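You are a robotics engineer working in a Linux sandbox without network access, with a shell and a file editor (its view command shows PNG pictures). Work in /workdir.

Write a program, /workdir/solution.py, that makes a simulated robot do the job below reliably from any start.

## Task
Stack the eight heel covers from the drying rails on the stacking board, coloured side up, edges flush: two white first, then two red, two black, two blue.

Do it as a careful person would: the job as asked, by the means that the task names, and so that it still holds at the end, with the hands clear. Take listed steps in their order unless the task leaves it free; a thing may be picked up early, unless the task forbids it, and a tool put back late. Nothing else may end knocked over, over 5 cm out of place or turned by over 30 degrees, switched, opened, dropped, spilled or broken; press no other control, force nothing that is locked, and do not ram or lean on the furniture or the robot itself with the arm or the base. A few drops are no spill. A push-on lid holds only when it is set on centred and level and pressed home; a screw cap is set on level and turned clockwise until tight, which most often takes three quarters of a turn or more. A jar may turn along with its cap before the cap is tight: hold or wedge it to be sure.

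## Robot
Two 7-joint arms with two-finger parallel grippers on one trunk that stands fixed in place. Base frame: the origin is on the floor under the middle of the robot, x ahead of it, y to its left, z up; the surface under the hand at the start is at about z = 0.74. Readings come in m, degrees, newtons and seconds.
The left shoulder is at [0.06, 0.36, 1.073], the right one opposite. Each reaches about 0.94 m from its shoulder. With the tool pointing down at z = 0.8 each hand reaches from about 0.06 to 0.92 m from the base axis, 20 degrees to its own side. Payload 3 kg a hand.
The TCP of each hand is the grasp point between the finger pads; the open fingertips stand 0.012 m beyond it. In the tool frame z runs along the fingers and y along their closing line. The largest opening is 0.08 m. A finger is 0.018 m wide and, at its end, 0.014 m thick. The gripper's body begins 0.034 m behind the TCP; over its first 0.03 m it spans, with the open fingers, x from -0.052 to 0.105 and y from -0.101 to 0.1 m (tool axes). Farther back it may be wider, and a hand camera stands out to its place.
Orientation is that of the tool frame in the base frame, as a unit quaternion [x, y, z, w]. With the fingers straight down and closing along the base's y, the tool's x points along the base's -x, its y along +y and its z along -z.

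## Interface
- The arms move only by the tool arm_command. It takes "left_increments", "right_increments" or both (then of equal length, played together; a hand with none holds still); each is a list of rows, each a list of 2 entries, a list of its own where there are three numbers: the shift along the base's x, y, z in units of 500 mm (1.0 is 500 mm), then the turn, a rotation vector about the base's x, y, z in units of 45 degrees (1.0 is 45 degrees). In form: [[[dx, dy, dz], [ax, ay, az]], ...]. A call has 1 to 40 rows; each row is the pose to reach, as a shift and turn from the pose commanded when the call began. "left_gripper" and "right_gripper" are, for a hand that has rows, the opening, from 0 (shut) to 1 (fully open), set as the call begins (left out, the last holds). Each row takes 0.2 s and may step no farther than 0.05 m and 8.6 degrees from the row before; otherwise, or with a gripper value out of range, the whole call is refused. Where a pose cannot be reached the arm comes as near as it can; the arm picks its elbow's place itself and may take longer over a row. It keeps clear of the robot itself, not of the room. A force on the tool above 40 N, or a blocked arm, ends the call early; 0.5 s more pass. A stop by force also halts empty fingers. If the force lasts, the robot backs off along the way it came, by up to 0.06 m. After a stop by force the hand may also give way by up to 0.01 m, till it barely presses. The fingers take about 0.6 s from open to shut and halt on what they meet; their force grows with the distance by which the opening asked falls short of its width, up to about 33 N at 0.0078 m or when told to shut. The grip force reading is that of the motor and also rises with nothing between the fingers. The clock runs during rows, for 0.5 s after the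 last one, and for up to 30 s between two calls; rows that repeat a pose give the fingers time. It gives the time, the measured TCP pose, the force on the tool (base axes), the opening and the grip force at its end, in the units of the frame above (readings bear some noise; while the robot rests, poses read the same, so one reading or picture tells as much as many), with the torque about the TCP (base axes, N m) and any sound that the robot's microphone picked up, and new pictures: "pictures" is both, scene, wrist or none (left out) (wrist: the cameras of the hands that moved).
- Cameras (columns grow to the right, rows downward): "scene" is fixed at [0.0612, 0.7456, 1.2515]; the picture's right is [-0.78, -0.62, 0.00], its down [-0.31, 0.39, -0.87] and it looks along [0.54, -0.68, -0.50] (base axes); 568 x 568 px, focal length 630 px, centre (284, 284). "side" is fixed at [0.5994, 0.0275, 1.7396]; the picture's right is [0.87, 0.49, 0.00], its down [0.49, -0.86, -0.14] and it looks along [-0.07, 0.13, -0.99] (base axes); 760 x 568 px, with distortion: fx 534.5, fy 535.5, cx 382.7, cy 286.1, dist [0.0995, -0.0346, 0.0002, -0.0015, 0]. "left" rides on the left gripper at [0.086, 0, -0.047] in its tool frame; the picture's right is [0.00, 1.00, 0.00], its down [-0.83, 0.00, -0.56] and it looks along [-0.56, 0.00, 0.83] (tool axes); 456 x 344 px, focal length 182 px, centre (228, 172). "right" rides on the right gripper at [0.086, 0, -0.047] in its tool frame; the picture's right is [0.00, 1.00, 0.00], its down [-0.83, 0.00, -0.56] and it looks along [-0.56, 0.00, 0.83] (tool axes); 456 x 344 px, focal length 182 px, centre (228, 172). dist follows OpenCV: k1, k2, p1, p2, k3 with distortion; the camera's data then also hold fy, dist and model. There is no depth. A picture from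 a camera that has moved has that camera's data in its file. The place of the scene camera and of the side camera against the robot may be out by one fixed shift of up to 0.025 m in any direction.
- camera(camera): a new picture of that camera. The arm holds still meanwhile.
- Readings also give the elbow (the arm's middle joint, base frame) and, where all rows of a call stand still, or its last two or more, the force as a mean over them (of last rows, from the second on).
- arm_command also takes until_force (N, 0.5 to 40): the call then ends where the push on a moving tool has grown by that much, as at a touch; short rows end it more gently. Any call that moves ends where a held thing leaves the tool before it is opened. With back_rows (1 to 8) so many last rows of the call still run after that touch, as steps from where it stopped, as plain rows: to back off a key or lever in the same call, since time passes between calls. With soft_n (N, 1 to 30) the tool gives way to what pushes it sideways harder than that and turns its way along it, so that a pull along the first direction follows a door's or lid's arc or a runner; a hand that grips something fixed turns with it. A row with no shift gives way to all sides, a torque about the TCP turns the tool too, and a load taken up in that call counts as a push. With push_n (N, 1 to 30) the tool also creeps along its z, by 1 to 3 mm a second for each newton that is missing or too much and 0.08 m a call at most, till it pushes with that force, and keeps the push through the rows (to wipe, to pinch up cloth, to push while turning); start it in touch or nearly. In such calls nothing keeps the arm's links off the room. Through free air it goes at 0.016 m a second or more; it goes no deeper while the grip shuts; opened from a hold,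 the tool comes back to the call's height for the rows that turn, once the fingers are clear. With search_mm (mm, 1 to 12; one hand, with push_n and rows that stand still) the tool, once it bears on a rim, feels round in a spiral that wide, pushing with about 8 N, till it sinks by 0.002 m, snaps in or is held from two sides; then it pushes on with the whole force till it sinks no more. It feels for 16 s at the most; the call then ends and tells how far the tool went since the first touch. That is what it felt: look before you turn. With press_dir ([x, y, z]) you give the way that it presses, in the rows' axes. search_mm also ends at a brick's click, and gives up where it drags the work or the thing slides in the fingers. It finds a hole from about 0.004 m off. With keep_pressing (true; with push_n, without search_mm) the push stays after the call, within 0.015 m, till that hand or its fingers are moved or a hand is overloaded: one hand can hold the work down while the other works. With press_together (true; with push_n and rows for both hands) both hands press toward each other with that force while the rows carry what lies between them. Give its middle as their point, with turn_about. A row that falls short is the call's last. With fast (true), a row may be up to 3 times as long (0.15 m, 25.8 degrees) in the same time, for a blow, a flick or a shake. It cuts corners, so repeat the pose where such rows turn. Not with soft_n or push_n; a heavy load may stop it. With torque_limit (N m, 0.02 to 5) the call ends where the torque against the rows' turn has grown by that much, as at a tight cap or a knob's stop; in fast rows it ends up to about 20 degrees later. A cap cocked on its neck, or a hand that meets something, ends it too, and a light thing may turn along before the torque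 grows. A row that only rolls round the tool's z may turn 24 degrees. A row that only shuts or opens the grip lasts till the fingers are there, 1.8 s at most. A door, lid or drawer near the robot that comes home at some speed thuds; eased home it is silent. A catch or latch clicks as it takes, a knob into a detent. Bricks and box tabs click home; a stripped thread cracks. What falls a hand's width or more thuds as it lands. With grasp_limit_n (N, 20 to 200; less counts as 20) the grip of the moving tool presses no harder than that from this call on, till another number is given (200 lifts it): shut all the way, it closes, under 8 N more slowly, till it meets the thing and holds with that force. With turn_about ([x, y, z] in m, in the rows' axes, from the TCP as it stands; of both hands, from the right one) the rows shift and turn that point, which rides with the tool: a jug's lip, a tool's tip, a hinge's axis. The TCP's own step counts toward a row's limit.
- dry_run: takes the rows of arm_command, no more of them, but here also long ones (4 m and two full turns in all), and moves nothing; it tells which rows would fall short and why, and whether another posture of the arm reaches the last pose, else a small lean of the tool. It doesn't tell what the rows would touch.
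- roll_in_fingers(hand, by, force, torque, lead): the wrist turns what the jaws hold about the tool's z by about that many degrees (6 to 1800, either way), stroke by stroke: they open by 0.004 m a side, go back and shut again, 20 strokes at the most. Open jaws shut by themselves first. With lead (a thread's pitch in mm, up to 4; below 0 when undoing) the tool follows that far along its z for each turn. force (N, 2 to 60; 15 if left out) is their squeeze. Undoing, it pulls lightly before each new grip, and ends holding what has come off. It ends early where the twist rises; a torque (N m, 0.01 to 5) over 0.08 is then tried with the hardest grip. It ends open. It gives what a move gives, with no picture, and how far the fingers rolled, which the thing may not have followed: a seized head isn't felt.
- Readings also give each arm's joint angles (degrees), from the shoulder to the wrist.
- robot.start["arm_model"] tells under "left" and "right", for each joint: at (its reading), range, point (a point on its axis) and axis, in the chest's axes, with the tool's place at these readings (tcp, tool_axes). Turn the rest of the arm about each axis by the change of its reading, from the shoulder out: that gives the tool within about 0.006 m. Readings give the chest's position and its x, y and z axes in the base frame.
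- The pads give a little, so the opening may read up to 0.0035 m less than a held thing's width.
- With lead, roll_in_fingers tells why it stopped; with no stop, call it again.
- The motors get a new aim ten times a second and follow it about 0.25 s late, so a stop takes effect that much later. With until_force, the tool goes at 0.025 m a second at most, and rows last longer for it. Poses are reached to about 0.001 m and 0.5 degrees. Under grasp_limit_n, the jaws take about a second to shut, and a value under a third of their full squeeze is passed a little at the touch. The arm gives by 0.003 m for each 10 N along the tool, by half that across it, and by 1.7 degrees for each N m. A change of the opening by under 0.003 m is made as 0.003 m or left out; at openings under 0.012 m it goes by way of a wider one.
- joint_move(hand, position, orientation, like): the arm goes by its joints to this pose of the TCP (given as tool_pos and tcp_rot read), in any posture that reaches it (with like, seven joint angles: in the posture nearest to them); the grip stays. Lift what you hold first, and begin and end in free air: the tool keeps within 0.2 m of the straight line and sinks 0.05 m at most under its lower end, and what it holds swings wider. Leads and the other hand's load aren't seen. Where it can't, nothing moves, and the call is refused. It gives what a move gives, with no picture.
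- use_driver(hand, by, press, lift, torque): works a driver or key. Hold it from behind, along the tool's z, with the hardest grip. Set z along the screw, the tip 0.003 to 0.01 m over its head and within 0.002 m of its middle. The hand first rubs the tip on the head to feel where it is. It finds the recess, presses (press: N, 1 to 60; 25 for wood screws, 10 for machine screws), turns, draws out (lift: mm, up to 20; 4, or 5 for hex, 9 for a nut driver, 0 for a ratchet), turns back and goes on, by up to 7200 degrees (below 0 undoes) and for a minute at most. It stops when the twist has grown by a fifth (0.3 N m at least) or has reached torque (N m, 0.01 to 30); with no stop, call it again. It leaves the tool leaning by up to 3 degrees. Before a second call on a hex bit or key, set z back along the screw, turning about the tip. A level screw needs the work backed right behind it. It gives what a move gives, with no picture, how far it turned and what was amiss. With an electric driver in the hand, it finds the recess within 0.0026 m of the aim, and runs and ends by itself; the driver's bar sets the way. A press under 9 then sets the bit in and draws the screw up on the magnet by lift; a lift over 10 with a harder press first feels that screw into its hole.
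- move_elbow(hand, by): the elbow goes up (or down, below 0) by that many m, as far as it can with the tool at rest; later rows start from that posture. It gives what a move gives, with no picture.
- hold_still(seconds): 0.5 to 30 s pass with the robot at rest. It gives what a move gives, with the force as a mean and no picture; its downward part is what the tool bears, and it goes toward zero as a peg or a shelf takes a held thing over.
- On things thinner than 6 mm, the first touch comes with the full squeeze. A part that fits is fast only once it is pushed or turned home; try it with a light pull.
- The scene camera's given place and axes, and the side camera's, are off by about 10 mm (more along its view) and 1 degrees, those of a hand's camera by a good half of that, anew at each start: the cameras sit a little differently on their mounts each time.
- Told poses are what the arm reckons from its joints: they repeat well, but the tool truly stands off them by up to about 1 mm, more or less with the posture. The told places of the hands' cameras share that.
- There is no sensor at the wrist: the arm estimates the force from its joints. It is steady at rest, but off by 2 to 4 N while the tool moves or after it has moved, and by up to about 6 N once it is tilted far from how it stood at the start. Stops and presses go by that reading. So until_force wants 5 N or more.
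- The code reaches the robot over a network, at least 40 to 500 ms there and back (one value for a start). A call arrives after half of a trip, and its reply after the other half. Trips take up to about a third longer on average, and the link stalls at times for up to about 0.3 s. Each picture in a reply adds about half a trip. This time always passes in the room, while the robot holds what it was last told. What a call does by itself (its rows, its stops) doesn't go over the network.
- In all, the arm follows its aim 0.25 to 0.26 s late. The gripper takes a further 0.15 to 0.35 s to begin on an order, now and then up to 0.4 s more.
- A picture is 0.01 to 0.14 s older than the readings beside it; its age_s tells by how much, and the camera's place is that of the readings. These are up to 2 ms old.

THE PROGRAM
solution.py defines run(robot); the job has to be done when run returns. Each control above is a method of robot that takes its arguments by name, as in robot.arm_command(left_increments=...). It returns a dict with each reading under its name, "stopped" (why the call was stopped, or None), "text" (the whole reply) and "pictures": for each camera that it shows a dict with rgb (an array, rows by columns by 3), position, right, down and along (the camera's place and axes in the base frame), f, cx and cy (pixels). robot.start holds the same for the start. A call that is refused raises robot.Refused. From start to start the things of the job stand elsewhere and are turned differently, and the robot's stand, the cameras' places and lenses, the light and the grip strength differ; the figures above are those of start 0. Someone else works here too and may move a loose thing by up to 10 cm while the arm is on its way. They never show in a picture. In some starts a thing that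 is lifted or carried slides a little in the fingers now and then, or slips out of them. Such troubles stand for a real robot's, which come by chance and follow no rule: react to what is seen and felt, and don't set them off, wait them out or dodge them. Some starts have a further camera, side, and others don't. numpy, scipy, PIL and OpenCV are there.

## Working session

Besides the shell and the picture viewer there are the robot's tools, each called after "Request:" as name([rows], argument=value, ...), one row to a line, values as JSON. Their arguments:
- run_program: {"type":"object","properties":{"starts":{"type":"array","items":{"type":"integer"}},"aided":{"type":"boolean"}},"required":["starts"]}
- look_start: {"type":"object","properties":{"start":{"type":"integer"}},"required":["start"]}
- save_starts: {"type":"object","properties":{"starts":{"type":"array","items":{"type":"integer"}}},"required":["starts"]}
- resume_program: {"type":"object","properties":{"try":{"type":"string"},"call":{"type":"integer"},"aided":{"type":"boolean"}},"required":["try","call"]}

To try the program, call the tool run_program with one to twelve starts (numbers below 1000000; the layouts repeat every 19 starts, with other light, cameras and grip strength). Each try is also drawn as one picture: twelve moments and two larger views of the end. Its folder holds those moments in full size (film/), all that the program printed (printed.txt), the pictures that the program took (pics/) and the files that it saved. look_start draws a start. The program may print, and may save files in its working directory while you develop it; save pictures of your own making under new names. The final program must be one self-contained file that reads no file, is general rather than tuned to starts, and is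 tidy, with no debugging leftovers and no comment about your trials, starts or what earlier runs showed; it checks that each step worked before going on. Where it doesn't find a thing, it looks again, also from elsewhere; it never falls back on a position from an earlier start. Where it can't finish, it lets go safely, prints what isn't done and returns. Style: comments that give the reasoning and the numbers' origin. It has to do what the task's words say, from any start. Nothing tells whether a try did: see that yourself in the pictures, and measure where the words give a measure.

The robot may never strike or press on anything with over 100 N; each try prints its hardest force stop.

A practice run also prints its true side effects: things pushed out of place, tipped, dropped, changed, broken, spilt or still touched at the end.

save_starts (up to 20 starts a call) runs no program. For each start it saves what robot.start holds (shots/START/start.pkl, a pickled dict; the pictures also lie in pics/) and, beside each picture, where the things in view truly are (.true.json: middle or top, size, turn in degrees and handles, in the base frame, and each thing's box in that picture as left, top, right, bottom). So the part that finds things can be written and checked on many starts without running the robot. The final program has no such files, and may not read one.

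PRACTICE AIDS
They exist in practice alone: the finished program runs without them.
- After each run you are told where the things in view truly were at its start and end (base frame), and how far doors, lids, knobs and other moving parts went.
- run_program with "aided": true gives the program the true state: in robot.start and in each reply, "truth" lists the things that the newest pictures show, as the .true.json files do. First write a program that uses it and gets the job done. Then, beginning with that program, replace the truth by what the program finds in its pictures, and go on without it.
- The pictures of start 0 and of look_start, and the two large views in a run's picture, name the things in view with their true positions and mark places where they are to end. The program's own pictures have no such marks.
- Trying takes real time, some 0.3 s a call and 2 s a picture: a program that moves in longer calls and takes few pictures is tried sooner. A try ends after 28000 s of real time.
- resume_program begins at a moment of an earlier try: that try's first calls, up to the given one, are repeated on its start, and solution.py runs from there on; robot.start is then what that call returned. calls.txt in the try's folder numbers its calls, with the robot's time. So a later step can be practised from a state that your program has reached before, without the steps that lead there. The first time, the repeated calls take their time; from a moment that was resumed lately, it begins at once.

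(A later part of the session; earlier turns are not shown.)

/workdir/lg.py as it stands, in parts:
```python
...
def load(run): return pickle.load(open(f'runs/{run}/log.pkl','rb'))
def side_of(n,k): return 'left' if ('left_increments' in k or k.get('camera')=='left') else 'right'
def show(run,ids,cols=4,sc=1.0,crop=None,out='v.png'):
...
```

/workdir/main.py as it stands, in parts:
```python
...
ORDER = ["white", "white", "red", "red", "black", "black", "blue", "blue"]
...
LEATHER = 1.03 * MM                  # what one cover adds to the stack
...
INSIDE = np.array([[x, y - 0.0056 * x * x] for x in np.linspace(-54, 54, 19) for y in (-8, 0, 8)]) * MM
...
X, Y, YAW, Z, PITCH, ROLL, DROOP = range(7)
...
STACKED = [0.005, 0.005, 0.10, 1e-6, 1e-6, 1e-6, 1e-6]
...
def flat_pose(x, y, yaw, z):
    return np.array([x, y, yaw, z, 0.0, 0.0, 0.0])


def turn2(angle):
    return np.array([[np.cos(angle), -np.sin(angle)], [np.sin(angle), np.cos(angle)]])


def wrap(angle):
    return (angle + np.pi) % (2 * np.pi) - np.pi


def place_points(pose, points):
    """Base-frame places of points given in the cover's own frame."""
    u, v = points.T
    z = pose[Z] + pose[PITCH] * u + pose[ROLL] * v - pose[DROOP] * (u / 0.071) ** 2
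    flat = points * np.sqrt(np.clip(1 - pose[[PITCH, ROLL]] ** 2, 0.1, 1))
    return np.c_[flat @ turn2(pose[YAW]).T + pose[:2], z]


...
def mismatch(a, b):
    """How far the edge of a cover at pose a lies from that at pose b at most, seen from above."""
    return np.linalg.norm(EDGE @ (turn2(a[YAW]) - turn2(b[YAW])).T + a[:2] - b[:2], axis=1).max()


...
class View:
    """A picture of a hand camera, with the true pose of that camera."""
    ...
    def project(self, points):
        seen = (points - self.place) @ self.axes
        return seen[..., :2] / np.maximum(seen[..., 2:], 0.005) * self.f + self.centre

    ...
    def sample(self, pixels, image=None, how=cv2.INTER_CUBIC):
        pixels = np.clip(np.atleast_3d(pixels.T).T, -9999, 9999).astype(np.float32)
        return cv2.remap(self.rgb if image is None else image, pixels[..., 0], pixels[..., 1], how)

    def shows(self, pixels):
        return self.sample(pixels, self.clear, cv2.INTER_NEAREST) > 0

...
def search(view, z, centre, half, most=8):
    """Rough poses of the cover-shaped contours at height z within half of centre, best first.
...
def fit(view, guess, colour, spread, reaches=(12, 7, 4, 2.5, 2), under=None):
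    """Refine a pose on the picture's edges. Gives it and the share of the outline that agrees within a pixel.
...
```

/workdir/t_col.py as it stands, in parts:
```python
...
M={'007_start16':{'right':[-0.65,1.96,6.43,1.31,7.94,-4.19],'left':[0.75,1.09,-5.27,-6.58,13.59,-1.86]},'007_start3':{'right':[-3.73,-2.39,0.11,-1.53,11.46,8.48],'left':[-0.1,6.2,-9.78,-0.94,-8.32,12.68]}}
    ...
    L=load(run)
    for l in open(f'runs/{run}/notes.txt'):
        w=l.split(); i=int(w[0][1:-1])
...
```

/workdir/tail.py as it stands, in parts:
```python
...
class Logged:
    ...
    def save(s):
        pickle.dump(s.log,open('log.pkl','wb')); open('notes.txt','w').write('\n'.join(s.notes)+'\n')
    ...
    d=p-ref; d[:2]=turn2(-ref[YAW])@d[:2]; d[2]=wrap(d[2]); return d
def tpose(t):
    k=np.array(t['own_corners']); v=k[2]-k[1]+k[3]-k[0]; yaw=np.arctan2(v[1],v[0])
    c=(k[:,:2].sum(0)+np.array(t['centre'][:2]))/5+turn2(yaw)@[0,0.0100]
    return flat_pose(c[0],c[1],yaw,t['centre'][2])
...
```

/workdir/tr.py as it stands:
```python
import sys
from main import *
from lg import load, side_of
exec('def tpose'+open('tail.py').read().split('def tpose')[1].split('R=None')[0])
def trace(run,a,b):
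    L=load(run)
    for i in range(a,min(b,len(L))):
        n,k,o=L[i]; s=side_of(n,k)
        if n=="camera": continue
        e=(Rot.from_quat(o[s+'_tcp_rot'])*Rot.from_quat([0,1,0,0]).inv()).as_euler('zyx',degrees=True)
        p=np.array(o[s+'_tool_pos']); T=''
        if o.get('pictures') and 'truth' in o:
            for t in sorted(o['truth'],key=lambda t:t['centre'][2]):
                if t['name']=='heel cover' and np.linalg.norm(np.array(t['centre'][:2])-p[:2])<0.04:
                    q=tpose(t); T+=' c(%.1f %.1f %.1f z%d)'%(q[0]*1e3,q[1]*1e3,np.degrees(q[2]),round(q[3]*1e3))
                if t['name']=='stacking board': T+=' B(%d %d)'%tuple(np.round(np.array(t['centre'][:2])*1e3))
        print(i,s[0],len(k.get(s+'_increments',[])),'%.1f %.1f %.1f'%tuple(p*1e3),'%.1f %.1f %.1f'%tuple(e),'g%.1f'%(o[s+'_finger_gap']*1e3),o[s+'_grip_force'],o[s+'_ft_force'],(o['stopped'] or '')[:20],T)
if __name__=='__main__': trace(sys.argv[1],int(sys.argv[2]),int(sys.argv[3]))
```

```bash
cd /workdir && cut -c1-170 runs/013_start104/notes.txt | grep -v 'fit tried' | sed -n 8,70p
```

```text
[16] find_stack -> [wood (538.8 -33.3 -174.3 751.8 -1.2 -0.4 0.4)]
[19] STOP stopped in row 8 (right hand): the force on the tool changed by as much as was asked; the commanded 
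[24] calibrate -> [(-3.0 5.8 -0.2 6.4 0.0 4.6) (541.8 -36.0 -174.4 755.1 0.0 0.0 0.0)]
[25] aim -> True
[27] contours -> [[red (495.4 -303.6 -0.1 770.2 -0.1 0.0 0.7)] [blue (495.3 -381.9 -0.2 770.3 0.0 0.1 1.3)] [white (495.5 -147.4 -0.1 770.9 0.1 0.3 0.9)] [black (495.2 -2
[27] > stack white(495.5 -147.4 -0.1 770.9 0.1 0.3 0.9)
[28] locate -> True
[31]    fit still_held white (0.1 0.5 -0.1 0.7 -0.1 -5.7 2.1) 0.53 mm 0.7
[31] still_held -> True
[31] pick -> True
[31] > put_back right 3.14
[36] locate -> True
[39]    fit still_held white (-0.3 0.9 0.9 0.9 -0.1 -4.8 1.8) 0.56 mm 2.0
[39] still_held -> True
[39] pick -> True
[40]    fit lay wood (-0.0 -0.3 0.3 0.0 -0.0 0.0 -0.0) 0.89 mm 0.6
[41]    fit still_held white (-0.4 0.3 1.7 0.4 0.5 -4.2 1.2) 0.55 mm 2.4
[41] still_held -> True
[45] make_flush -> True
[45] > stack white(494.5 304.7 0.1 770.6 0.1 0.2 0.6)
[48] locate -> True
[51]    fit still_held white (0.3 0.8 -0.3 -0.5 -0.3 -6.3 2.5) 0.52 mm 1.2
[51] still_held -> False
[51] > put_back left 0.00
[54] pick -> False
[56] locate -> True
[59]    fit still_held white (0.6 0.5 -0.1 -0.4 -0.4 -6.3 2.8) 0.51 mm 0.8
[59] still_held -> False
[59] > put_back left 0.00
[62] pick -> False
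[64] locate -> True
[67]    fit still_held white (0.6 0.7 -0.2 0.1 -0.4 -5.9 2.6) 0.51 mm 1.2
[67] still_held -> False
[67] > put_back left 0.00
[70] pick -> False
[72] locate -> True
[75]    fit still_held white (0.7 0.6 -0.2 0.5 -0.7 -5.3 2.8) 0.52 mm 1.1
[75] still_held -> False
[75] > put_back left 0.00
[78] pick -> False
[80] locate -> True
[83]    fit still_held white (0.2 0.7 -0.3 0.7 -0.5 -4.8 2.8) 0.51 mm 1.0
[83] still_held -> False
[83] > put_back left 0.00
[86] pick -> False
[88] locate -> True
[91]    fit still_held white (0.0 0.7 -0.3 0.2 -0.5 -5.0 3.1) 0.52 mm 1.0
[91] still_held -> False
[91] > put_back left 0.00
[94] pick -> False
[96] locate -> True
[99]    fit still_held white (0.4 0.8 -0.4 1.1 -0.5 -4.6 3.2) 0.51 mm 1.2
[99] still_held -> False
[99] > put_back left 0.00
[102] pick -> False
[104] locate -> True
[107]    fit still_held white (0.3 0.8 -0.6 1.2 -0.9 -3.7 3.2) 0.50 mm 1.5
[107] still_held -> False
[107] > put_back left 0.00
[110] pick -> False
[112] locate -> True
[115]    fit still_held white (0.3 0.7 -0.4 1.3 -0.8 -4.0 3.6) 0.51 mm 1.2
[115] still_held -> False
```

```bash
cd /workdir && python - <<'E'
import lg
from PIL import Image
lg.show('013_start101',[39,41],2,1.0,out='a.png'); lg.show('013_start104',[41,51],2,1.0,out='b.png')
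a,b=Image.open('a.png'),Image.open('b.png'); M=Image.new('RGB',(a.width,a.height*2)); M.paste(a,(0,0)); M.paste(b,(0,a.height)); M.save('v.png')
E
cut -c1-170 runs/013_start102/notes.txt | grep -v 'fit tried' | sed -n 8,75p
```

```text
[16] find_stack -> [wood (686.4 -47.1 177.7 754.6 -1.0 -0.4 0.2)]
[19] STOP stopped in row 8 (right hand): the force on the tool changed by as much as was asked; the commanded 
[24] calibrate -> [(-2.4 3.8 1.9 2.9 4.7 -6.6) (689.9 -48.8 178.3 755.4 0.0 0.0 0.0)]
[25] aim -> True
[27] contours -> [[white (695.2 -147.0 0.2 771.5 0.1 0.4 0.9)] [blue (696.2 -381.6 0.2 770.4 -0.3 -0.2 1.0)] [red (695.5 -303.3 0.3 771.2 -0.2 -0.0 1.1)] [black (695.4 -2
[27] > stack white(695.2 -147.0 0.2 771.5 0.1 0.4 0.9)
[28] locate -> True
[31]    fit still_held white (-0.0 0.7 0.0 0.4 0.4 -6.7 2.8) 0.53 mm 0.7
[31] still_held -> True
[31] pick -> True
[31] > put_back right 3.14
[36] locate -> True
[39]    fit still_held white (-0.4 0.9 1.0 0.7 -0.5 -4.4 1.5) 0.55 mm 2.1
[39] still_held -> True
[39] pick -> True
[40]    fit lay wood (-0.1 -0.2 0.1 0.0 -0.0 0.0 -0.0) 0.86 mm 0.4
[41]    fit still_held white (-0.7 0.6 0.2 -0.3 -1.4 -6.4 2.3) 0.50 mm 1.1
[41] still_held -> True
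[45] make_flush -> True
[45] > stack white(694.6 304.6 0.1 771.4 0.1 0.2 0.7)
[48] locate -> True
[51]    fit still_held white (1.0 0.5 -0.1 -0.5 0.2 -6.5 2.5) 0.49 mm 1.2
[51] still_held -> True
[51] pick -> True
[51] > put_back left -3.14
[56] locate -> True
[59]    fit still_held white (-0.7 0.6 -0.4 -0.2 -0.4 -8.0 3.1) 0.50 mm 1.4
[59] still_held -> True
[59] pick -> True
[60]    fit lay white (0.1 -0.4 -0.2 0.0 -0.0 0.0 -0.0) 0.86 mm 0.6
[61]    fit still_held white (-0.4 0.5 0.2 0.4 0.4 -4.7 1.8) 0.54 mm 0.9
[61] still_held -> True
[65] make_flush -> True
[65] > stack red(694.6 382.6 0.2 771.3 0.1 0.0 0.6)
[67] locate -> True
[70]    fit still_held red (0.3 0.4 -0.9 1.2 -0.7 -3.1 1.6) 0.54 mm 1.6
[70] still_held -> True
[70] pick -> True
[70] > put_back left -3.14
[75] locate -> True
[78]    fit still_held red (-0.2 0.4 0.5 0.3 0.6 -4.4 1.6) 0.56 mm 1.0
[78] still_held -> True
[78] pick -> True
[79]    fit lay white (0.2 -0.3 -0.3 -0.0 -0.0 0.0 0.0) 0.85 mm 0.7
[80]    fit still_held red (0.1 0.3 1.0 0.2 0.7 -4.1 1.5) 0.54 mm 1.6
[80] still_held -> True
[84] make_flush -> True
[84] > stack red(695.5 -303.3 0.3 771.2 -0.2 -0.0 1.1)
[87] locate -> True
[90]    fit still_held red (0.8 -0.1 -0.5 0.7 -0.4 -3.6 1.9) 0.55 mm 1.0
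[90] still_held -> True
[90] pick -> True
[90] > put_back right 3.14
[95] locate -> True
[98]    fit still_held red (-0.4 0.3 0.8 -0.8 -0.5 -4.4 1.8) 0.57 mm 1.3
[98] still_held -> True
[98] pick -> True
[99]    fit lay red (1.0 0.1 0.3 0.0 -0.0 0.0 0.0) 0.98 mm 1.2
[100]    fit still_held red (-0.8 0.2 0.8 -1.5 -0.4 -3.4 1.1) 0.55 mm 1.4
[100] still_held -> True
[104] make_flush -> True
[104] > stack black(695.4 -225.0 0.5 770.5 -0.1 0.2 1.2)
[106] locate -> True
[109]    fit still_held black (1.3 1.1 0.6 5.7 2.0 7.7 8.1) 0.48 mm 2.4
[109] still_held -> True
[109] pick -> True
[109] > put_back right 3.14
[114] locate -> True
```

View /workdir/v.png

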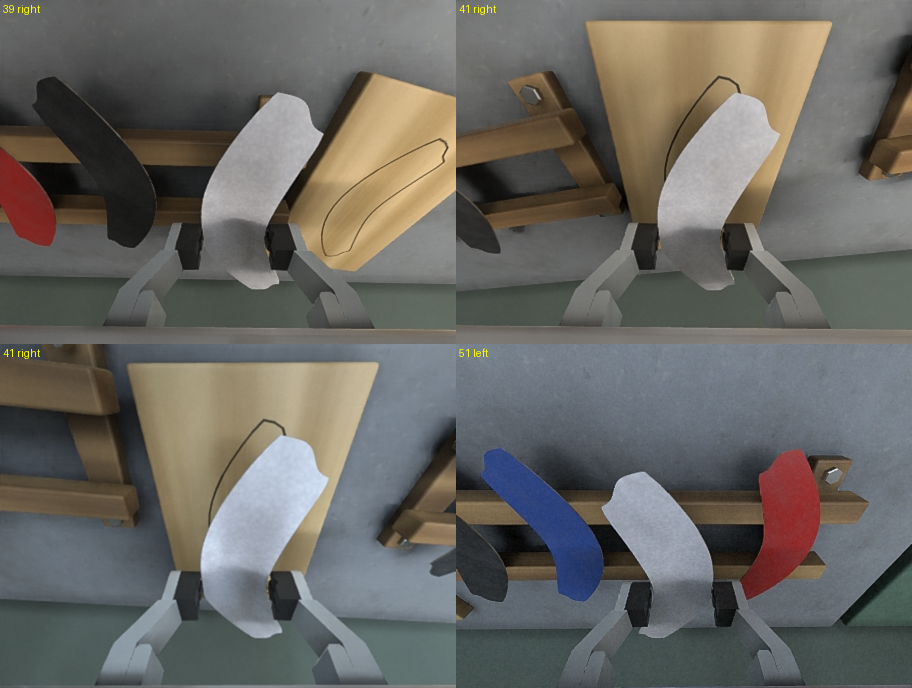

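```bash
cd /workdir && cut -c1-230 runs/013_start102/notes.txt | awk -F'[][]' '$2>=114 && $2<=185' | cut -c1-200
```

```text
[114]    fit tried black (0.7 1.3 0.7 0.5 -0.1 -0.2 0.7) 0.92 mm 2.4
[114] locate -> True
[117]    fit still_held black (-0.7 0.0 1.2 -0.4 -0.0 -3.1 1.5) 0.57 mm 1.6
[117] still_held -> True
[117] pick -> True
[118]    fit lay red (0.4 0.6 0.4 0.0 -0.0 0.0 -0.0) 0.90 mm 1.2
[119]    fit still_held black (-0.4 -0.0 1.0 -0.3 -0.1 -2.8 1.4) 0.57 mm 1.3
[119] still_held -> True
[123]    fit tried black (1.7 0.4 0.0 0.0 -0.0 0.0 -0.0) 0.83 mm 1.7
[123]    fit tried black (0.7 -0.7 -1.5 0.0 -0.0 0.0 -0.0) 0.83 mm 2.4
[123]    fit tried black (18.0 -2.4 -8.7 -0.0 -0.0 0.0 -0.0) 0.82 mm 21.1
[123]    fit tried black (-18.9 -1.6 10.5 0.0 -0.0 0.0 -0.0) 0.83 mm 22.4
[123]    fit tried black (3.4 0.4 -1.3 0.0 -0.0 -0.0 -0.0) 0.36 mm 3.8
[123] make_flush -> True
[123] > stack black(695.1 148.4 0.1 770.4 -0.5 0.2 0.6)
[126]    fit tried black (-0.3 0.2 0.0 -0.0 -0.0 0.3 -0.0) 0.96 mm 0.4
[126] locate -> True
[129]    fit still_held black (0.7 0.4 -1.2 0.7 -0.9 -1.8 1.3) 0.50 mm 1.9
[129] still_held -> True
[129] pick -> True
[129] > put_back left -3.14
[134]    fit tried black (3.2 3.5 -1.6 -0.2 -0.4 -0.1 0.2) 1.00 mm 6.2
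[134] locate -> True
[137]    fit still_held black (-0.8 -0.0 1.1 0.8 0.8 -3.0 1.8) 0.51 mm 1.5
[137] still_held -> True
[137] pick -> True
[138]    fit lay black (-0.2 -0.5 0.4 0.0 -0.0 -0.0 -0.0) 0.83 mm 1.0
[139]    fit still_held black (-0.8 0.1 1.2 0.6 0.8 -2.7 1.4) 0.53 mm 1.6
[139] still_held -> True
[143]    fit tried black (1.8 -1.0 0.7 -0.0 0.0 -0.0 -0.0) 0.86 mm 2.8
[143] > shift_top left (688.0 -48.8 179.1 761.5 0.0 -0.0 -0.0)
[157]    fit tried black (0.3 -1.8 0.7 0.0 -0.0 -0.0 -0.0) 0.95 mm 2.6
[157] > shift_top left (689.5 -48.0 179.1 761.5 -0.0 -0.0 -0.0)
[171]    fit tried black (2.2 -0.0 -0.3 0.0 -0.0 0.0 0.0) 0.84 mm 2.3
[171]    fit tried black (2.7 0.4 -1.9 0.0 -0.0 0.0 0.0) 0.84 mm 3.6
[171]    fit tried black (13.6 -1.6 -7.4 0.0 -0.0 0.0 -0.0) 0.64 mm 16.2
[171]    fit tried black (-9.2 -1.5 5.7 -0.0 -0.0 0.0 -0.0) 0.57 mm 11.3
[171]    fit tried black (2.1 -1.2 -0.1 0.0 -0.0 0.0 0.0) 0.40 mm 2.5
[171] > shift_top left (687.6 -49.8 178.1 761.5 -0.0 0.0 0.0)
[180]    fit tried black (-4.0 0.2 2.7 0.0 -0.0 -0.0 -0.0) 0.91 mm 4.9
[180] make_flush -> False
[181]    fit tried black (6.6 -0.9 -0.7 3.6 0.8 5.7 -3.4) 0.89 mm 6.9
[181] locate -> True
[184]    fit still_held black (-1.8 0.5 3.5 5.6 4.2 2.3 -1.4) 0.45 mm 5.0
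[184] still_held -> False
[184] > put_back left -0.03
```

```bash
cd /workdir && python - <<'E'
import lg
lg.show('013_start102',[123,143,157,180],2,2.0,crop=(110,90,340,290))
E
python tr.py 013_start102 118 182 | grep 'c(' | cut -c1-260
```

```text
118 r 7 687.8 -119.8 814.4 -1.7 0.0 -0.1 g36.4 0.0 [-0.1, -2.9, -0.3]   B(690 -41) c(688.4 -119.8 179.0 z801)
119 r 6 690.5 -49.9 814.6 -1.7 0.0 -0.1 g36.4 0.5 [-0.7, -1.5, -1.5]   B(690 -41) c(690.3 -49.2 178.4 z756) c(690.5 -49.4 178.4 z757) c(689.6 -49.0 178.7 z758) c(691.0 -48.8 179.0 z759) c(690.6 -49.8 179.0 z801)
123 r 4 689.9 -50.5 814.1 -1.7 0.0 -0.1 g49.6 0.1 [-0.9, 0.1, -0.7]   B(690 -41) c(690.3 -49.2 178.4 z756) c(690.5 -49.4 178.4 z757) c(689.6 -49.0 178.7 z758) c(691.0 -48.8 179.0 z759) c(690.4 -48.8 179.0 z760)
126 l 22 694.7 148.1 824.7 0.2 -0.3 0.0 g50.3 0.0 [-0.9, -0.4, -0.3]   B(690 -41) c(695.0 148.6 0.0 z770)
129 l 7 694.0 148.5 815.0 0.2 -0.3 0.0 g36.4 0.4 [-0.2, 0.0, -2.3]   B(690 -41) c(695.0 148.6 0.0 z802)
134 l 37 693.8 148.0 825.0 0.0 -0.6 0.1 g50.3 0.1 [-0.2, -0.6, -0.5]   B(690 -41) c(692.0 146.0 178.7 z770)
137 l 7 690.8 144.6 814.9 -1.5 -0.5 0.1 g36.4 0.2 [-1.2, -1.3, -1.0]   B(690 -41) c(692.2 145.2 179.0 z803)
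138 l 8 690.9 19.5 815.0 -1.5 -0.5 0.1 g36.4 0.5 [-0.3, -0.1, -0.3]   B(690 -41) c(692.5 19.4 179.3 z803)
139 l 6 689.0 -50.0 814.9 -1.5 -0.5 0.1 g36.4 0.1 [-0.8, 1.2, 0.1]   B(690 -41) c(690.3 -49.2 178.4 z756) c(690.5 -49.4 178.4 z757) c(689.6 -49.0 178.7 z758) c(691.0 -48.8 179.0 z759) c(690.4 -48.8 179.0 z760) c(690.2 -49.8 179.0 z803)
143 l 4 689.3 -50.3 815.6 -1.5 -0.5 0.1 g50.7 0.1 [-0.7, -1.2, 0.2]   B(690 -41) c(690.3 -49.2 178.4 z756) c(690.5 -49.4 178.4 z757) c(689.6 -49.0 178.7 z758) c(691.0 -48.8 179.0 z759) c(690.4 -48.8 179.0 z760) c(690.6 -48.8 179.0 z761)
157 l 4 689.4 -50.1 815.5 -1.5 -0.5 0.1 g50.7 0.1 [-0.3, 0.1, -1.6]   B(690 -41) c(690.3 -49.2 178.4 z756) c(690.5 -49.4 178.4 z757) c(689.6 -49.0 178.7 z758) c(691.0 -48.8 179.0 z759) c(690.4 -48.8 179.0 z760) c(692.0 -46.0 180.0 z761)
171 l 4 689.0 -50.0 815.6 -1.5 -0.3 0.2 g49.6 0.1 [-1.1, 0.0, -0.1]   B(690 -41) c(690.3 -49.2 178.4 z756) c(690.5 -49.4 178.4 z757) c(689.6 -49.0 178.7 z758) c(691.0 -48.8 179.0 z759) c(690.4 -48.8 179.0 z760) c(692.6 -49.8 -179.0 z761)
180 l 4 688.8 -50.0 815.1 -1.5 -0.3 0.1 g49.6 0.1 [-0.6, 1.0, -0.3]   B(690 -41) c(690.3 -49.2 178.4 z756) c(690.5 -49.4 178.4 z757) c(689.6 -49.0 178.7 z758) c(691.0 -48.8 179.0 z759) c(690.4 -48.8 179.0 z760) c(694.7 -49.4 -178.4 z761)
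181 l 3 693.2 -50.5 816.0 1.0 -0.5 0.1 g49.6 0.1 [-0.2, -1.7, 0.7]   B(690 -41) c(690.3 -49.2 178.4 z756) c(690.5 -49.4 178.4 z757) c(689.6 -49.0 178.7 z758) c(691.0 -48.8 179.0 z759) c(690.4 -48.8 179.0 z760) c(694.7 -49.4 -178.4 z761)
```

View /workdir/v.png

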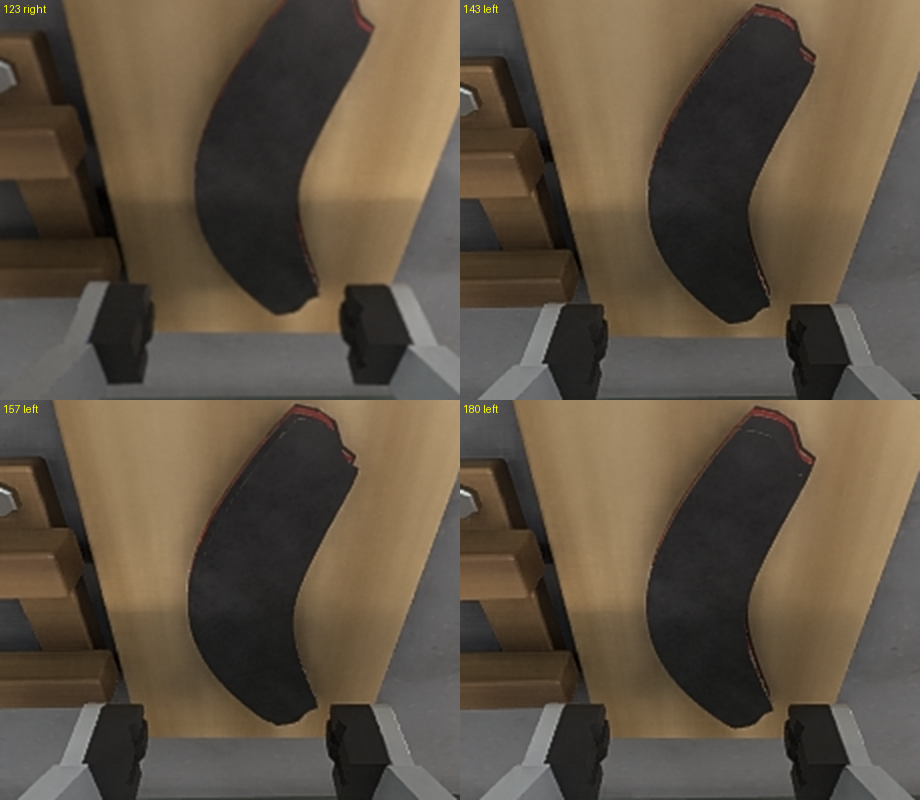

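```bash
cd /workdir && cat > ds.py <<'E'
"""offline datasets from logged aided runs"""
import re,pickle,numpy as np
import main as M
from lg import load, side_of
from main import *
exec('def tpose'+open('tail.py').read().split('def tpose')[1].split('R=None')[0])
def rel(p,ref):
    d=p-ref; d[:2]=turn2(-ref[YAW])@d[:2]; d[2]=wrap(d[2]); return d
def mounts(run):
    out=[]
    for l in open(f'runs/{run}/notes.txt'):
        m=re.search(r'calibrate -> \[\(([^)]*)\) \(([^)]*)\)',l)
        if m: out.append((np.array(m[1].split(),float)*1e-3,np.array(m[2].split(),float)/[1e3,1e3,57.296,1e3,57.296,57.296,1e3]))
    return dict(left=out[0],right=out[1])
def marks(run,key):
    return [(int(l[1:l.index(']')]),l) for l in open(f'runs/{run}/notes.txt') if key in l]
def view(L,i,mt):
    n,k,o=L[i]; s=side_of(n,k); return M.View(o,s,mt[s][0]),s,o
E
cat > t2.py <<'E'
from ds import *
import collections
S=collections.defaultdict(list)
for run in ['013_start%d'%k for k in range(101,107)]+['012_start41']:
    L=load(run); mt=mounts(run)
    for i,l in marks(run,'fit still_held')+marks(run,'fit tried'):
        col=l.split()[3]
        if col not in('white','black') or i>145 and '102' in run: continue
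        v,s,o=view(L,i,mt)
        T=[tpose(t) for t in o['truth'] if t['name']=='heel cover' and np.linalg.norm(np.array(t['centre'][:2])-v.tcp[:2])<0.03]
        if not T: continue
        p=max(T,key=lambda p:p[Z]); px=v.project(place_points(p,INSIDE)); g=v.sample(px).reshape(-1,3)[v.shows(px).ravel()][:,1]/v.grey
        S[col,l.split()[2],run[-3:]].append(np.percentile(g,[10,50,75,90]))
for k in sorted(S): a=np.array(S[k]); print(k,len(a),a.min(0).round(2) if k[0]=='white' else a.max(0).round(2))
E
python t2.py; cat t_col.py | head -30
```

```text
('black', 'still_held', '102') 6 [0.33 0.39 0.44 0.57]
('black', 'still_held', '103') 18 [0.29 0.36 0.4  0.46]
('black', 'still_held', '105') 6 [0.37 0.42 0.45 0.52]
('black', 'still_held', '106') 4 [0.36 0.43 0.49 0.53]
('black', 'tried', '102') 10 [0.39 0.44 0.48 0.53]
('black', 'tried', '103') 18 [0.35 0.4  0.44 0.46]
('black', 'tried', '105') 10 [0.38 0.45 0.48 0.53]
('black', 'tried', '106') 4 [0.38 0.46 0.55 0.57]
('white', 'still_held', '101') 27 [0.76 0.9  1.47 1.5 ]
('white', 'still_held', '102') 6 [0.86 0.97 1.26 1.33]
('white', 'still_held', '103') 4 [0.97 1.24 1.41 1.44]
('white', 'still_held', '104') 17 [0.78 1.02 1.31 1.35]
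('white', 'still_held', '105') 6 [0.93 1.19 1.4  1.48]
('white', 'still_held', '106') 4 [0.84 1.19 1.48 1.51]
('white', 'still_held', 't41') 15 [0.89 1.18 1.42 1.48]
('white', 'tried', '101') 14 [1.12 1.55 1.75 1.8 ]
('white', 'tried', '102') 6 [0.99 1.4  1.48 1.53]
('white', 'tried', '103') 4 [1.1  1.5  1.58 1.65]
('white', 'tried', '104') 17 [0.95 1.32 1.48 1.5 ]
('white', 'tried', '105') 6 [1.1  1.51 1.58 1.65]
('white', 'tried', '106') 4 [1.   1.42 1.6  1.64]
('white', 'tried', 't41') 108 [1.07 1.28 1.58 1.59]
from vis import *
from lg import load, side_of
import pickle,json,glob
exec(open('dev.py').read().split('def setup')[0])
np.set_printoptions(precision=2,suppress=True,linewidth=170)
M={'007_start16':{'right':[-0.65,1.96,6.43,1.31,7.94,-4.19],'left':[0.75,1.09,-5.27,-6.58,13.59,-1.86]},'007_start3':{'right':[-3.73,-2.39,0.11,-1.53,11.46,8.48],'left':[-0.1,6.2,-9.78,-0.94,-8.32,12.68]}}
def level(v):
    p=v.rgb[:230:4,::4].reshape(-1,3); grey=p.max(1)<1.3*p.min(1)
    return np.median(p[grey,1])
def inside(v,p):
    px=v.project(place_points(p,MIDLINE)); s=v.sample(px,v.clear(),cv2.INTER_NEAREST).ravel()>0
    if s.sum()<15: return None
    return np.median(v.sample(px).reshape(-1,3)[s],axis=0)
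cols=['blue','red','black','white','black','blue','white','red']
R={c:[] for c in cols}
for s in range(19):
    d=pickle.load(open(f'shots/{s}/start.pkl','rb'))
    T=json.load(open(glob.glob(f'shots/{s}/pics/*scene.true.json')[0]))['things']
    T=sorted([t for t in T if t['name']=='heel cover'],key=lambda t:t['centre'][1])
    if len(T)!=8: print('n',s,len(T)); continue
    for side in ('left','right'):
        v=View(d,side,np.zeros(6))
        for t,c in zip(T,cols):
            p=tpose(t)
            if inside(v,p) is None: continue
            p,q=fit(v,p,c,[.01,.01,.03,.004,.01,.01,.001])
            x=inside(v,p)
            if q>0.7 and x is not None: R[c].append([*x,x[1]/level(v),x[0]/x[1],x[2]/x[0]])
for c in R: a=np.array(R[c]); print(c,len(a),a.min(0),a.max(0))
for run in M:
```

```bash
cd /workdir && cat > t3.py <<'E'
from ds import *
import sys
D=[]
for run in ['013_start%d'%k for k in (102,103,105,106)]:
    L=load(run); mt=mounts(run)
    ids=sorted({i for i,l in marks(run,'make_flush ->')+marks(run,'> shift_top')})
    for i in ids:
        if '102' in run and i>180: continue
        v,s,o=view(L,i,mt)
        T=sorted([tpose(t) for t in o['truth'] if t['name']=='heel cover' and np.linalg.norm(np.array(t['centre'][:2])-v.tcp[:2])<0.03],key=lambda p:p[Z])
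        n=len(T); z=mt[s][1][Z]+n*LEATHER
        want=flat_pose(*v.tcp[:2],T[0][YAW],z); top=flat_pose(*T[-1][:3],z)
        D.append((run,i,o,s,mt[s][0],n,flat_pose(*T[0][:3],z),top))
pickle.dump(D,open('stackviews.pkl','wb'))
E
python t3.py; cat > t4.py <<'E'
from ds import *
D=pickle.load(open('stackviews.pkl','rb'))
for run,i,o,s,m,n,want,top in D:
    v=M.View(o,s,m); col=ORDER[n-1]
    out=''
    for under in ([None,want] if n%2==0 else [None]):
        p,sh=M.fit(v,want,col,STACKED,under=under); r=rel(p,top)
        out+=' | %5.1f %5.1f %5.1f sh %.2f err %.1f off %.1f'%(r[0]*1e3,r[1]*1e3,np.degrees(r[2]),sh,1e3*mismatch(p,top),1e3*mismatch(p,want))
    print(run[-3:],i,n,col[:3],'true %.1f'%(1e3*mismatch(top,want)),out)
E
python t4.py
```

```text
102 45 1 whi true 0.0  |   0.2   0.6  -0.5 sh 1.00 err 1.2 off 1.2
102 65 2 whi true 0.3  |   0.9   0.5  -0.0 sh 0.99 err 1.0 off 1.0 |   0.8   0.4  -0.1 sh 1.00 err 1.0 off 1.0
102 84 3 red true 1.1  |   0.5   0.3  -0.1 sh 1.00 err 0.7 off 1.4
102 104 4 red true 1.3  |   1.2   0.6  -0.3 sh 1.00 err 1.5 off 0.9 |   1.2   0.6  -0.4 sh 1.00 err 1.6 off 0.8
102 123 5 bla true 1.2  |   1.7   0.9  -0.5 sh 0.83 err 2.2 off 1.9
102 143 6 bla true 1.2  |   2.4   0.6  -0.4 sh 0.84 err 2.6 off 2.2 |   2.7   0.1   0.4 sh 0.95 err 3.0 off 3.3
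102 157 6 bla true 5.3  |   2.7   2.2  -0.9 sh 0.94 err 4.1 off 2.2 |   2.5   2.3  -1.0 sh 0.95 err 4.2 off 1.9
102 171 6 bla true 4.1  |   4.7   0.1  -3.0 sh 0.79 err 5.7 off 2.7 |   4.2  -0.4  -2.6 sh 0.76 err 5.1 off 1.9
102 180 6 bla true 5.5  |   1.2   0.7  -0.8 sh 0.87 err 1.9 off 4.7 |   5.7   0.1  -3.9 sh 0.74 err 7.0 off 1.8
103 37 1 whi true 0.0  |  -0.4   0.2  -0.1 sh 1.00 err 0.5 off 0.5
103 49 2 whi true 2.0  |   0.1  -0.5   0.3 sh 0.97 err 0.9 off 1.1 |   0.5   0.0   0.1 sh 1.00 err 0.6 off 1.9
103 60 3 red true 2.6  |   0.7   0.0   0.1 sh 1.00 err 0.8 off 2.5
103 72 4 red true 3.2  |  -0.6  -0.3   0.1 sh 1.00 err 0.7 off 2.7 |  -0.8  -0.4   0.5 sh 1.00 err 1.2 off 2.3
103 83 5 bla true 1.4  |  -1.3  -0.2   0.5 sh 0.88 err 1.5 off 2.5
103 92 5 bla true 1.7  |   0.2   0.0  -0.2 sh 0.82 err 0.3 off 1.4
103 102 5 bla true 3.2  |  -0.5  -0.1   0.2 sh 0.87 err 0.6 off 2.7
103 116 5 bla true 2.4  |   0.1  -0.2  -0.6 sh 0.99 err 0.9 off 2.9
103 198 6 bla true 2.2  |  -0.4  -0.8   0.2 sh 0.79 err 1.1 off 1.4 |   0.2  -1.3  -0.6 sh 0.95 err 2.0 off 1.6
103 208 7 blu true 1.7  |  -0.1  -0.2   0.1 sh 0.98 err 0.3 off 1.4
103 219 8 blu true 2.3  |  -0.6  -0.3  -0.1 sh 1.00 err 0.8 off 2.4 |  -0.8  -0.3  -0.0 sh 1.00 err 0.9 off 2.3
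105 46 1 whi true 0.0  |   1.2   0.3  -0.1 sh 0.97 err 1.3 off 1.3
105 67 2 whi true 1.4  |   0.5   0.7  -0.1 sh 1.00 err 0.9 off 1.5 |   0.6   0.6  -0.1 sh 1.00 err 0.9 off 1.7
105 86 3 red true 1.5  |   0.1   0.5  -0.1 sh 1.00 err 0.6 off 1.2
105 106 4 red true 1.2  |   1.6  -0.3   0.1 sh 0.92 err 1.7 off 2.1 |   1.0  -0.3   0.5 sh 0.96 err 1.5 off 2.1
105 125 5 bla true 0.8  |   1.3  -0.5   0.4 sh 0.75 err 1.8 off 1.7
105 145 6 bla true 1.1  |   1.3   1.2  -0.3 sh 0.87 err 2.0 off 1.9 |   0.7   1.6   0.2 sh 0.85 err 1.9 off 1.5
105 163 7 blu true 1.5  |   0.3   0.5   0.1 sh 1.00 err 0.7 off 1.1
105 182 8 blu true 0.8  |   1.9   0.1  -0.4 sh 0.97 err 2.0 off 1.9 |   1.7   0.1  -0.3 sh 0.97 err 1.8 off 1.8
106 37 1 whi true 0.0  |  -0.0   0.4  -0.5 sh 0.98 err 0.9 off 0.9
106 49 2 whi true 1.6  |  -0.7  -0.2   0.0 sh 1.00 err 0.7 off 1.5 |  -0.8   0.0   0.4 sh 1.00 err 0.9 off 2.1
106 60 3 red true 1.3  |  -0.0   0.4   0.2 sh 1.00 err 0.7 off 2.0
106 72 4 red true 1.9  |   0.3   0.9  -0.0 sh 0.93 err 1.0 off 1.0 |   0.1   0.8  -0.1 sh 0.93 err 1.0 off 1.3
106 84 4 red true 0.6  |  -0.3   0.4   0.3 sh 0.99 err 0.8 off 0.3 |  -0.3   0.4   0.3 sh 0.99 err 0.8 off 0.3
106 95 5 bla true 1.1  |  -0.1   0.2  -0.1 sh 0.92 err 0.4 off 1.1
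106 107 6 bla true 1.2  |  -0.5  -0.5   0.2 sh 0.95 err 0.9 off 1.2 |  -0.5  -0.4   0.3 sh 0.95 err 0.9 off 1.3
106 118 7 blu true 0.9  |  -0.4   0.2   0.6 sh 0.99 err 0.9 off 1.2
106 129 8 blu true 1.2  |  -0.2   0.4   0.0 sh 0.99 err 0.5 off 1.0 |  -0.2   0.4   0.0 sh 0.99 err 0.4 off 1.0
```

```bash
cd /workdir && cut -c1-130 runs/013_start103/notes.txt | awk -F'[][]' '$2>=27' | grep -E 'still_held [wrb]|lay|> ' | sed 's/fit still_held/H/; s/fit lay/  side/' | head -75; python tr.py 013_start103 33 130 | grep 'c(' | grep -v 'g50.3' | awk '{print}' | sed 's/\[.*\]//' | cut -c1-230 | head -0
```

```text
[27] contours -> [[red (545.5 -305.1 -0.1 771.1 0.3 0.1 1.2)] [wood (418.4 -17.5 52.3 770.0 -0.5 0.7 -0.1)] [black (545.8 -227.0 0
[27] > stack white(544.9 -149.3 -0.1 771.9 0.6 -0.0 0.1)
[28] locate -> True
[31]    H white (0.3 0.4 -0.3 0.1 -0.1 -5.8 2.1) 0.52 mm 0.9
[31] still_held -> True
[31] pick -> True
[32]      side wood (-0.1 -0.5 0.0 0.0 0.0 0.0 -0.0) 0.94 mm 0.6
[33]    H white (0.1 1.1 -0.6 1.6 1.1 -5.6 1.3) 0.53 mm 1.9
[33] still_held -> True
[37] make_flush -> True
[37] > stack white(545.3 304.7 0.2 771.0 0.0 0.1 0.8)
[40] locate -> True
[43]    H white (-0.1 0.8 -0.7 0.5 -0.8 -4.5 1.6) 0.51 mm 1.7
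[43] still_held -> True
[43] pick -> True
[44]      side white (-0.0 -0.5 -0.1 0.0 0.0 0.0 -0.0) 0.80 mm 0.6
[45]    H white (0.5 1.1 -0.7 1.7 1.3 -5.0 1.0) 0.52 mm 1.9
[45] still_held -> True
[49] make_flush -> True
[49] > stack red(544.5 382.5 0.3 771.3 0.3 -0.1 0.3)
[51] locate -> True
[54]    H red (0.5 0.1 -0.8 0.4 -0.8 -3.4 1.5) 0.54 mm 1.2
[54] still_held -> True
[54] pick -> True
[55]      side white (-0.2 0.6 -0.1 -0.0 0.0 0.0 0.0) 0.85 mm 0.8
[56]    H red (0.4 1.0 -0.8 1.7 1.1 -3.8 0.5) 0.51 mm 2.0
[56] still_held -> True
[60] make_flush -> True
[60] > stack red(545.5 -305.1 -0.1 771.1 0.3 0.1 1.2)
[63] locate -> True
[66]    H red (0.2 0.3 -1.0 1.6 -0.3 -3.5 1.5) 0.55 mm 1.5
[66] still_held -> True
[66] pick -> True
[67]      side red (-0.4 0.6 -0.6 -0.0 0.0 0.0 0.0) 0.86 mm 1.5
[68]    H red (0.5 0.9 -0.0 1.4 1.4 -4.9 1.7) 0.49 mm 1.0
[68] still_held -> True
[72] make_flush -> True
[72] > stack black(545.8 -227.0 0.0 770.8 -0.1 0.4 0.8)
[74] locate -> True
[77]    H black (0.2 0.1 -1.1 1.1 -0.5 -2.6 1.1) 0.53 mm 1.4
[77] still_held -> True
[77] pick -> True
[78]      side red (0.3 1.5 -0.5 0.0 0.0 0.0 -0.0) 0.91 mm 2.1
[79]    H black (0.5 0.4 -0.4 1.8 2.0 -4.9 2.2) 0.48 mm 1.0
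[79] still_held -> True
[83] > shift_top right (420.6 -2.6 52.4 760.3 -0.0 -0.0 -0.0)
[92] > shift_top right (420.8 -3.8 52.7 760.3 -0.0 -0.0 0.0)
[102] > shift_top right (423.2 0.4 51.0 760.3 -0.0 -0.0 0.0)
[116] make_flush -> True
[116] > stack black(542.5 148.4 1.7 769.2 -0.4 -0.5 0.7)
[119] locate -> True
[122]    H black (0.3 -0.2 -1.0 0.1 -1.7 -2.3 0.7) 0.55 mm 1.4
[122] still_held -> True
[122] pick -> True
[123]      side black (-0.7 1.5 -0.5 -0.0 0.0 0.0 -0.0) 0.83 mm 2.3
[124]    H black (0.1 -0.8 -3.7 2.9 -0.1 -0.4 -2.7) 0.44 mm 5.4
[124] still_held -> False
[124] > put_back left
[129] locate -> True
[132]    H black (0.9 -0.2 -1.0 0.5 -1.4 -2.7 1.1) 0.55 mm 1.6
[132] still_held -> True
[132] pick -> True
[133]      side black (-0.4 1.5 -0.5 0.0 0.0 0.0 -0.0) 0.81 mm 2.1
[134]    H black (0.4 -0.8 -4.1 2.9 -0.7 -0.1 -2.8) 0.43 mm 5.9
[134] still_held -> False
[134] > put_back left
[139] locate -> True
[142]    H black (0.6 -0.2 -0.9 0.3 -0.9 -2.5 1.5) 0.53 mm 1.4
[142] still_held -> True
[142] pick -> True
[143]      side black (-0.4 1.5 -0.5 0.0 0.0 0.0 -0.0) 0.88 mm 2.2
[144]    H black (0.5 -0.8 -3.4 3.3 0.3 -0.3 -2.1) 0.44 mm 5.0
[144] still_held -> False
[144] > put_back left
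[149] locate -> True
```

```bash
cd /workdir && python tr.py 013_start103 28 84 | sed 's/\[.*\]//; s/B([^)]*)//' | cut -c1-200
```

```text
28 r 14 544.7 -149.1 825.1 -0.1 -0.1 -0.1 g49.9 0.0     c(545.0 -148.0 0.0 z770)
29 r 8 544.8 -147.3 779.5 -0.1 -0.1 -0.1 g49.9 0.0   
30 r 1 544.7 -147.3 779.5 -0.1 -0.1 -0.1 g36.1 0.2   
31 r 7 544.6 -147.3 814.9 -0.1 -0.1 -0.1 g36.1 0.3     c(545.0 -147.0 0.0 z802)
32 r 14 368.6 41.4 814.5 50.1 0.1 -0.0 g36.1 0.4     c(368.8 42.0 51.5 z802)
33 r 6 423.3 -2.0 814.7 50.1 0.1 -0.0 g36.1 0.3     c(423.8 -1.4 51.5 z802)
34 r 9 422.9 -2.0 769.1 50.1 0.1 -0.0 g36.1 0.5   
35 r 1 422.9 -2.0 769.1 50.1 0.1 -0.0 g50.2 0.0   
36 r 4 423.9 -1.9 792.2 50.1 0.1 -0.0 g50.2 0.1   
37 r 3 423.3 -2.1 810.3 51.6 -0.0 -0.1 g50.2 0.0     c(422.6 -1.6 51.6 z756)
38 r 1 423.0 -2.1 814.8 51.6 -0.0 -0.1 g50.2 0.0   
39 r 22 419.6 -459.9 970.0 0.2 0.2 0.1 g50.2 0.0   
40 l 14 545.3 304.7 825.3 0.1 -0.1 0.2 g49.9 0.1     c(545.0 304.0 0.0 z770)
41 l 8 545.0 304.7 779.5 0.1 -0.1 0.2 g49.9 0.1   
42 l 1 544.9 304.8 779.5 0.1 -0.1 0.2 g36.1 0.0   
43 l 7 545.6 304.7 814.8 0.1 -0.1 0.2 g36.1 0.0     c(545.2 304.6 0.0 z802)
44 l 17 367.2 42.0 814.8 50.1 -0.2 0.2 g36.1 0.6     c(367.0 42.2 51.7 z802)
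45 l 6 422.2 -1.3 814.9 50.1 -0.2 0.2 g36.1 0.0     c(422.6 -1.6 51.6 z756) c(422.0 -1.0 51.5 z802)
46 l 8 422.4 -1.1 770.3 50.1 -0.2 0.2 g36.1 0.3   
47 l 1 422.4 -1.1 770.3 50.6 -0.2 0.2 g50.2 0.0   
48 l 3 422.9 -1.2 792.2 50.6 -0.2 0.2 g50.2 0.0   
49 l 3 422.6 -1.4 811.4 52.0 -0.0 0.3 g50.2 0.0     c(422.7 -1.6 51.9 z756) c(421.6 -0.8 51.4 z757)
50 l 1 422.6 -1.3 814.5 52.0 -0.0 0.3 g50.2 0.1   
51 l 21 544.6 382.7 825.1 0.7 0.1 0.3 g50.2 0.0     c(545.0 382.0 0.0 z770)
52 l 8 544.7 382.9 779.9 0.2 0.0 0.3 g50.2 0.1   
53 l 1 544.7 382.9 779.9 0.2 0.0 0.3 g36.1 0.1   
54 l 7 544.8 383.2 814.3 0.2 0.0 0.3 g36.1 0.2     c(545.0 382.6 0.0 z801)
55 l 20 367.7 42.4 814.3 50.2 -0.1 0.4 g36.1 0.5     c(367.5 43.0 51.8 z801)
56 l 6 422.3 -1.5 814.8 50.2 0.0 0.1 g36.1 0.2     c(422.7 -1.6 51.9 z756) c(421.6 -0.8 51.4 z757) c(422.0 -1.0 51.5 z802)
57 l 8 422.4 -1.2 771.5 50.2 0.0 0.1 g36.1 0.5   
58 l 1 422.3 -1.2 771.5 50.2 0.0 0.1 g50.2 0.2   
59 l 3 422.2 -1.4 791.8 50.2 0.0 0.1 g50.2 0.0   
60 l 3 422.1 -1.2 811.9 51.7 0.0 0.1 g50.2 0.0     c(422.7 -1.6 51.9 z756) c(421.6 -0.8 51.4 z757) c(421.4 -0.9 51.0 z758)
61 l 1 422.1 -0.9 814.3 51.7 0.0 0.1 g50.2 0.0   
62 l 22 419.2 459.9 969.7 0.2 -0.2 0.5 g50.2 0.0   
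63 r 14 545.7 -304.9 825.1 0.2 -0.1 0.1 g50.2 0.0     c(545.0 -304.0 0.0 z770)
64 r 8 544.5 -303.6 779.3 0.2 -0.1 0.1 g50.2 0.0   
65 r 1 544.5 -303.6 779.4 -0.2 -0.1 0.1 g36.1 0.5   
66 r 7 544.7 -303.4 814.5 -0.3 -0.1 0.1 g36.1 0.3     c(545.1 -303.2 -0.3 z802)
67 r 20 366.7 42.0 814.3 49.9 -0.2 -0.2 g36.1 0.3     c(367.0 42.8 51.7 z802)
68 r 6 422.3 -1.8 814.6 49.9 -0.2 -0.2 g36.1 0.5     c(422.7 -1.6 51.9 z756) c(421.6 -0.8 51.4 z757) c(421.4 -0.9 51.0 z758) c(422.8 -1.0 51.5 z802)
69 r 8 421.7 -0.9 772.4 49.9 -0.2 -0.1 g36.1 0.1   
70 r 1 421.7 -0.9 772.5 49.9 -0.2 -0.1 g50.2 0.0   
71 r 3 421.5 -1.1 791.7 49.9 -0.2 -0.1 g50.2 0.0   
72 r 3 421.6 -2.0 812.4 51.4 -0.2 -0.1 g50.2 0.0     c(422.7 -1.6 51.9 z756) c(421.6 -0.8 51.4 z757) c(421.4 -0.9 51.0 z758) c(421.4 0.1 51.0 z759)
73 r 1 421.6 -1.7 814.9 51.4 -0.2 -0.1 g50.2 0.0   
74 r 14 545.3 -226.6 824.7 0.2 -0.0 -0.1 g50.2 0.1     c(545.0 -226.0 0.0 z770)
75 r 8 544.9 -225.5 779.5 -0.3 -0.1 -0.1 g50.2 0.1   
76 r 1 544.9 -225.5 779.6 -0.3 -0.1 -0.1 g36.4 0.3   
77 r 7 544.1 -225.7 814.5 -0.3 -0.1 -0.1 g36.4 0.3     c(544.2 -225.4 0.0 z802)
78 r 17 367.1 42.2 814.3 50.1 -0.3 -0.0 g36.4 0.2     c(367.1 42.8 52.0 z802)
79 r 6 421.6 -1.9 814.0 50.1 -0.3 -0.0 g36.4 0.5     c(422.7 -1.6 51.9 z756) c(421.6 -0.8 51.4 z757) c(421.4 -0.9 51.0 z758) c(421.4 0.1 51.0 z759) c(422.0 -1.2 51.7 z802)
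80 r 8 421.5 -1.8 772.7 50.1 -0.3 -0.0 g36.4 0.3   
81 r 1 421.5 -1.8 772.8 50.1 -0.3 -0.1 g50.2 0.1   
82 r 3 421.3 -1.5 791.6 49.9 -0.3 -0.0 g50.2 0.0   
83 r 3 421.5 -1.8 813.4 51.4 -0.2 -0.2 g50.2 0.0     c(422.7 -1.6 51.9 z756) c(421.6 -0.8 51.4 z757) c(421.4 -0.9 51.0 z758) c(421.4 0.1 51.0 z759) c(421.3 -1.4 51.9 z760)
```

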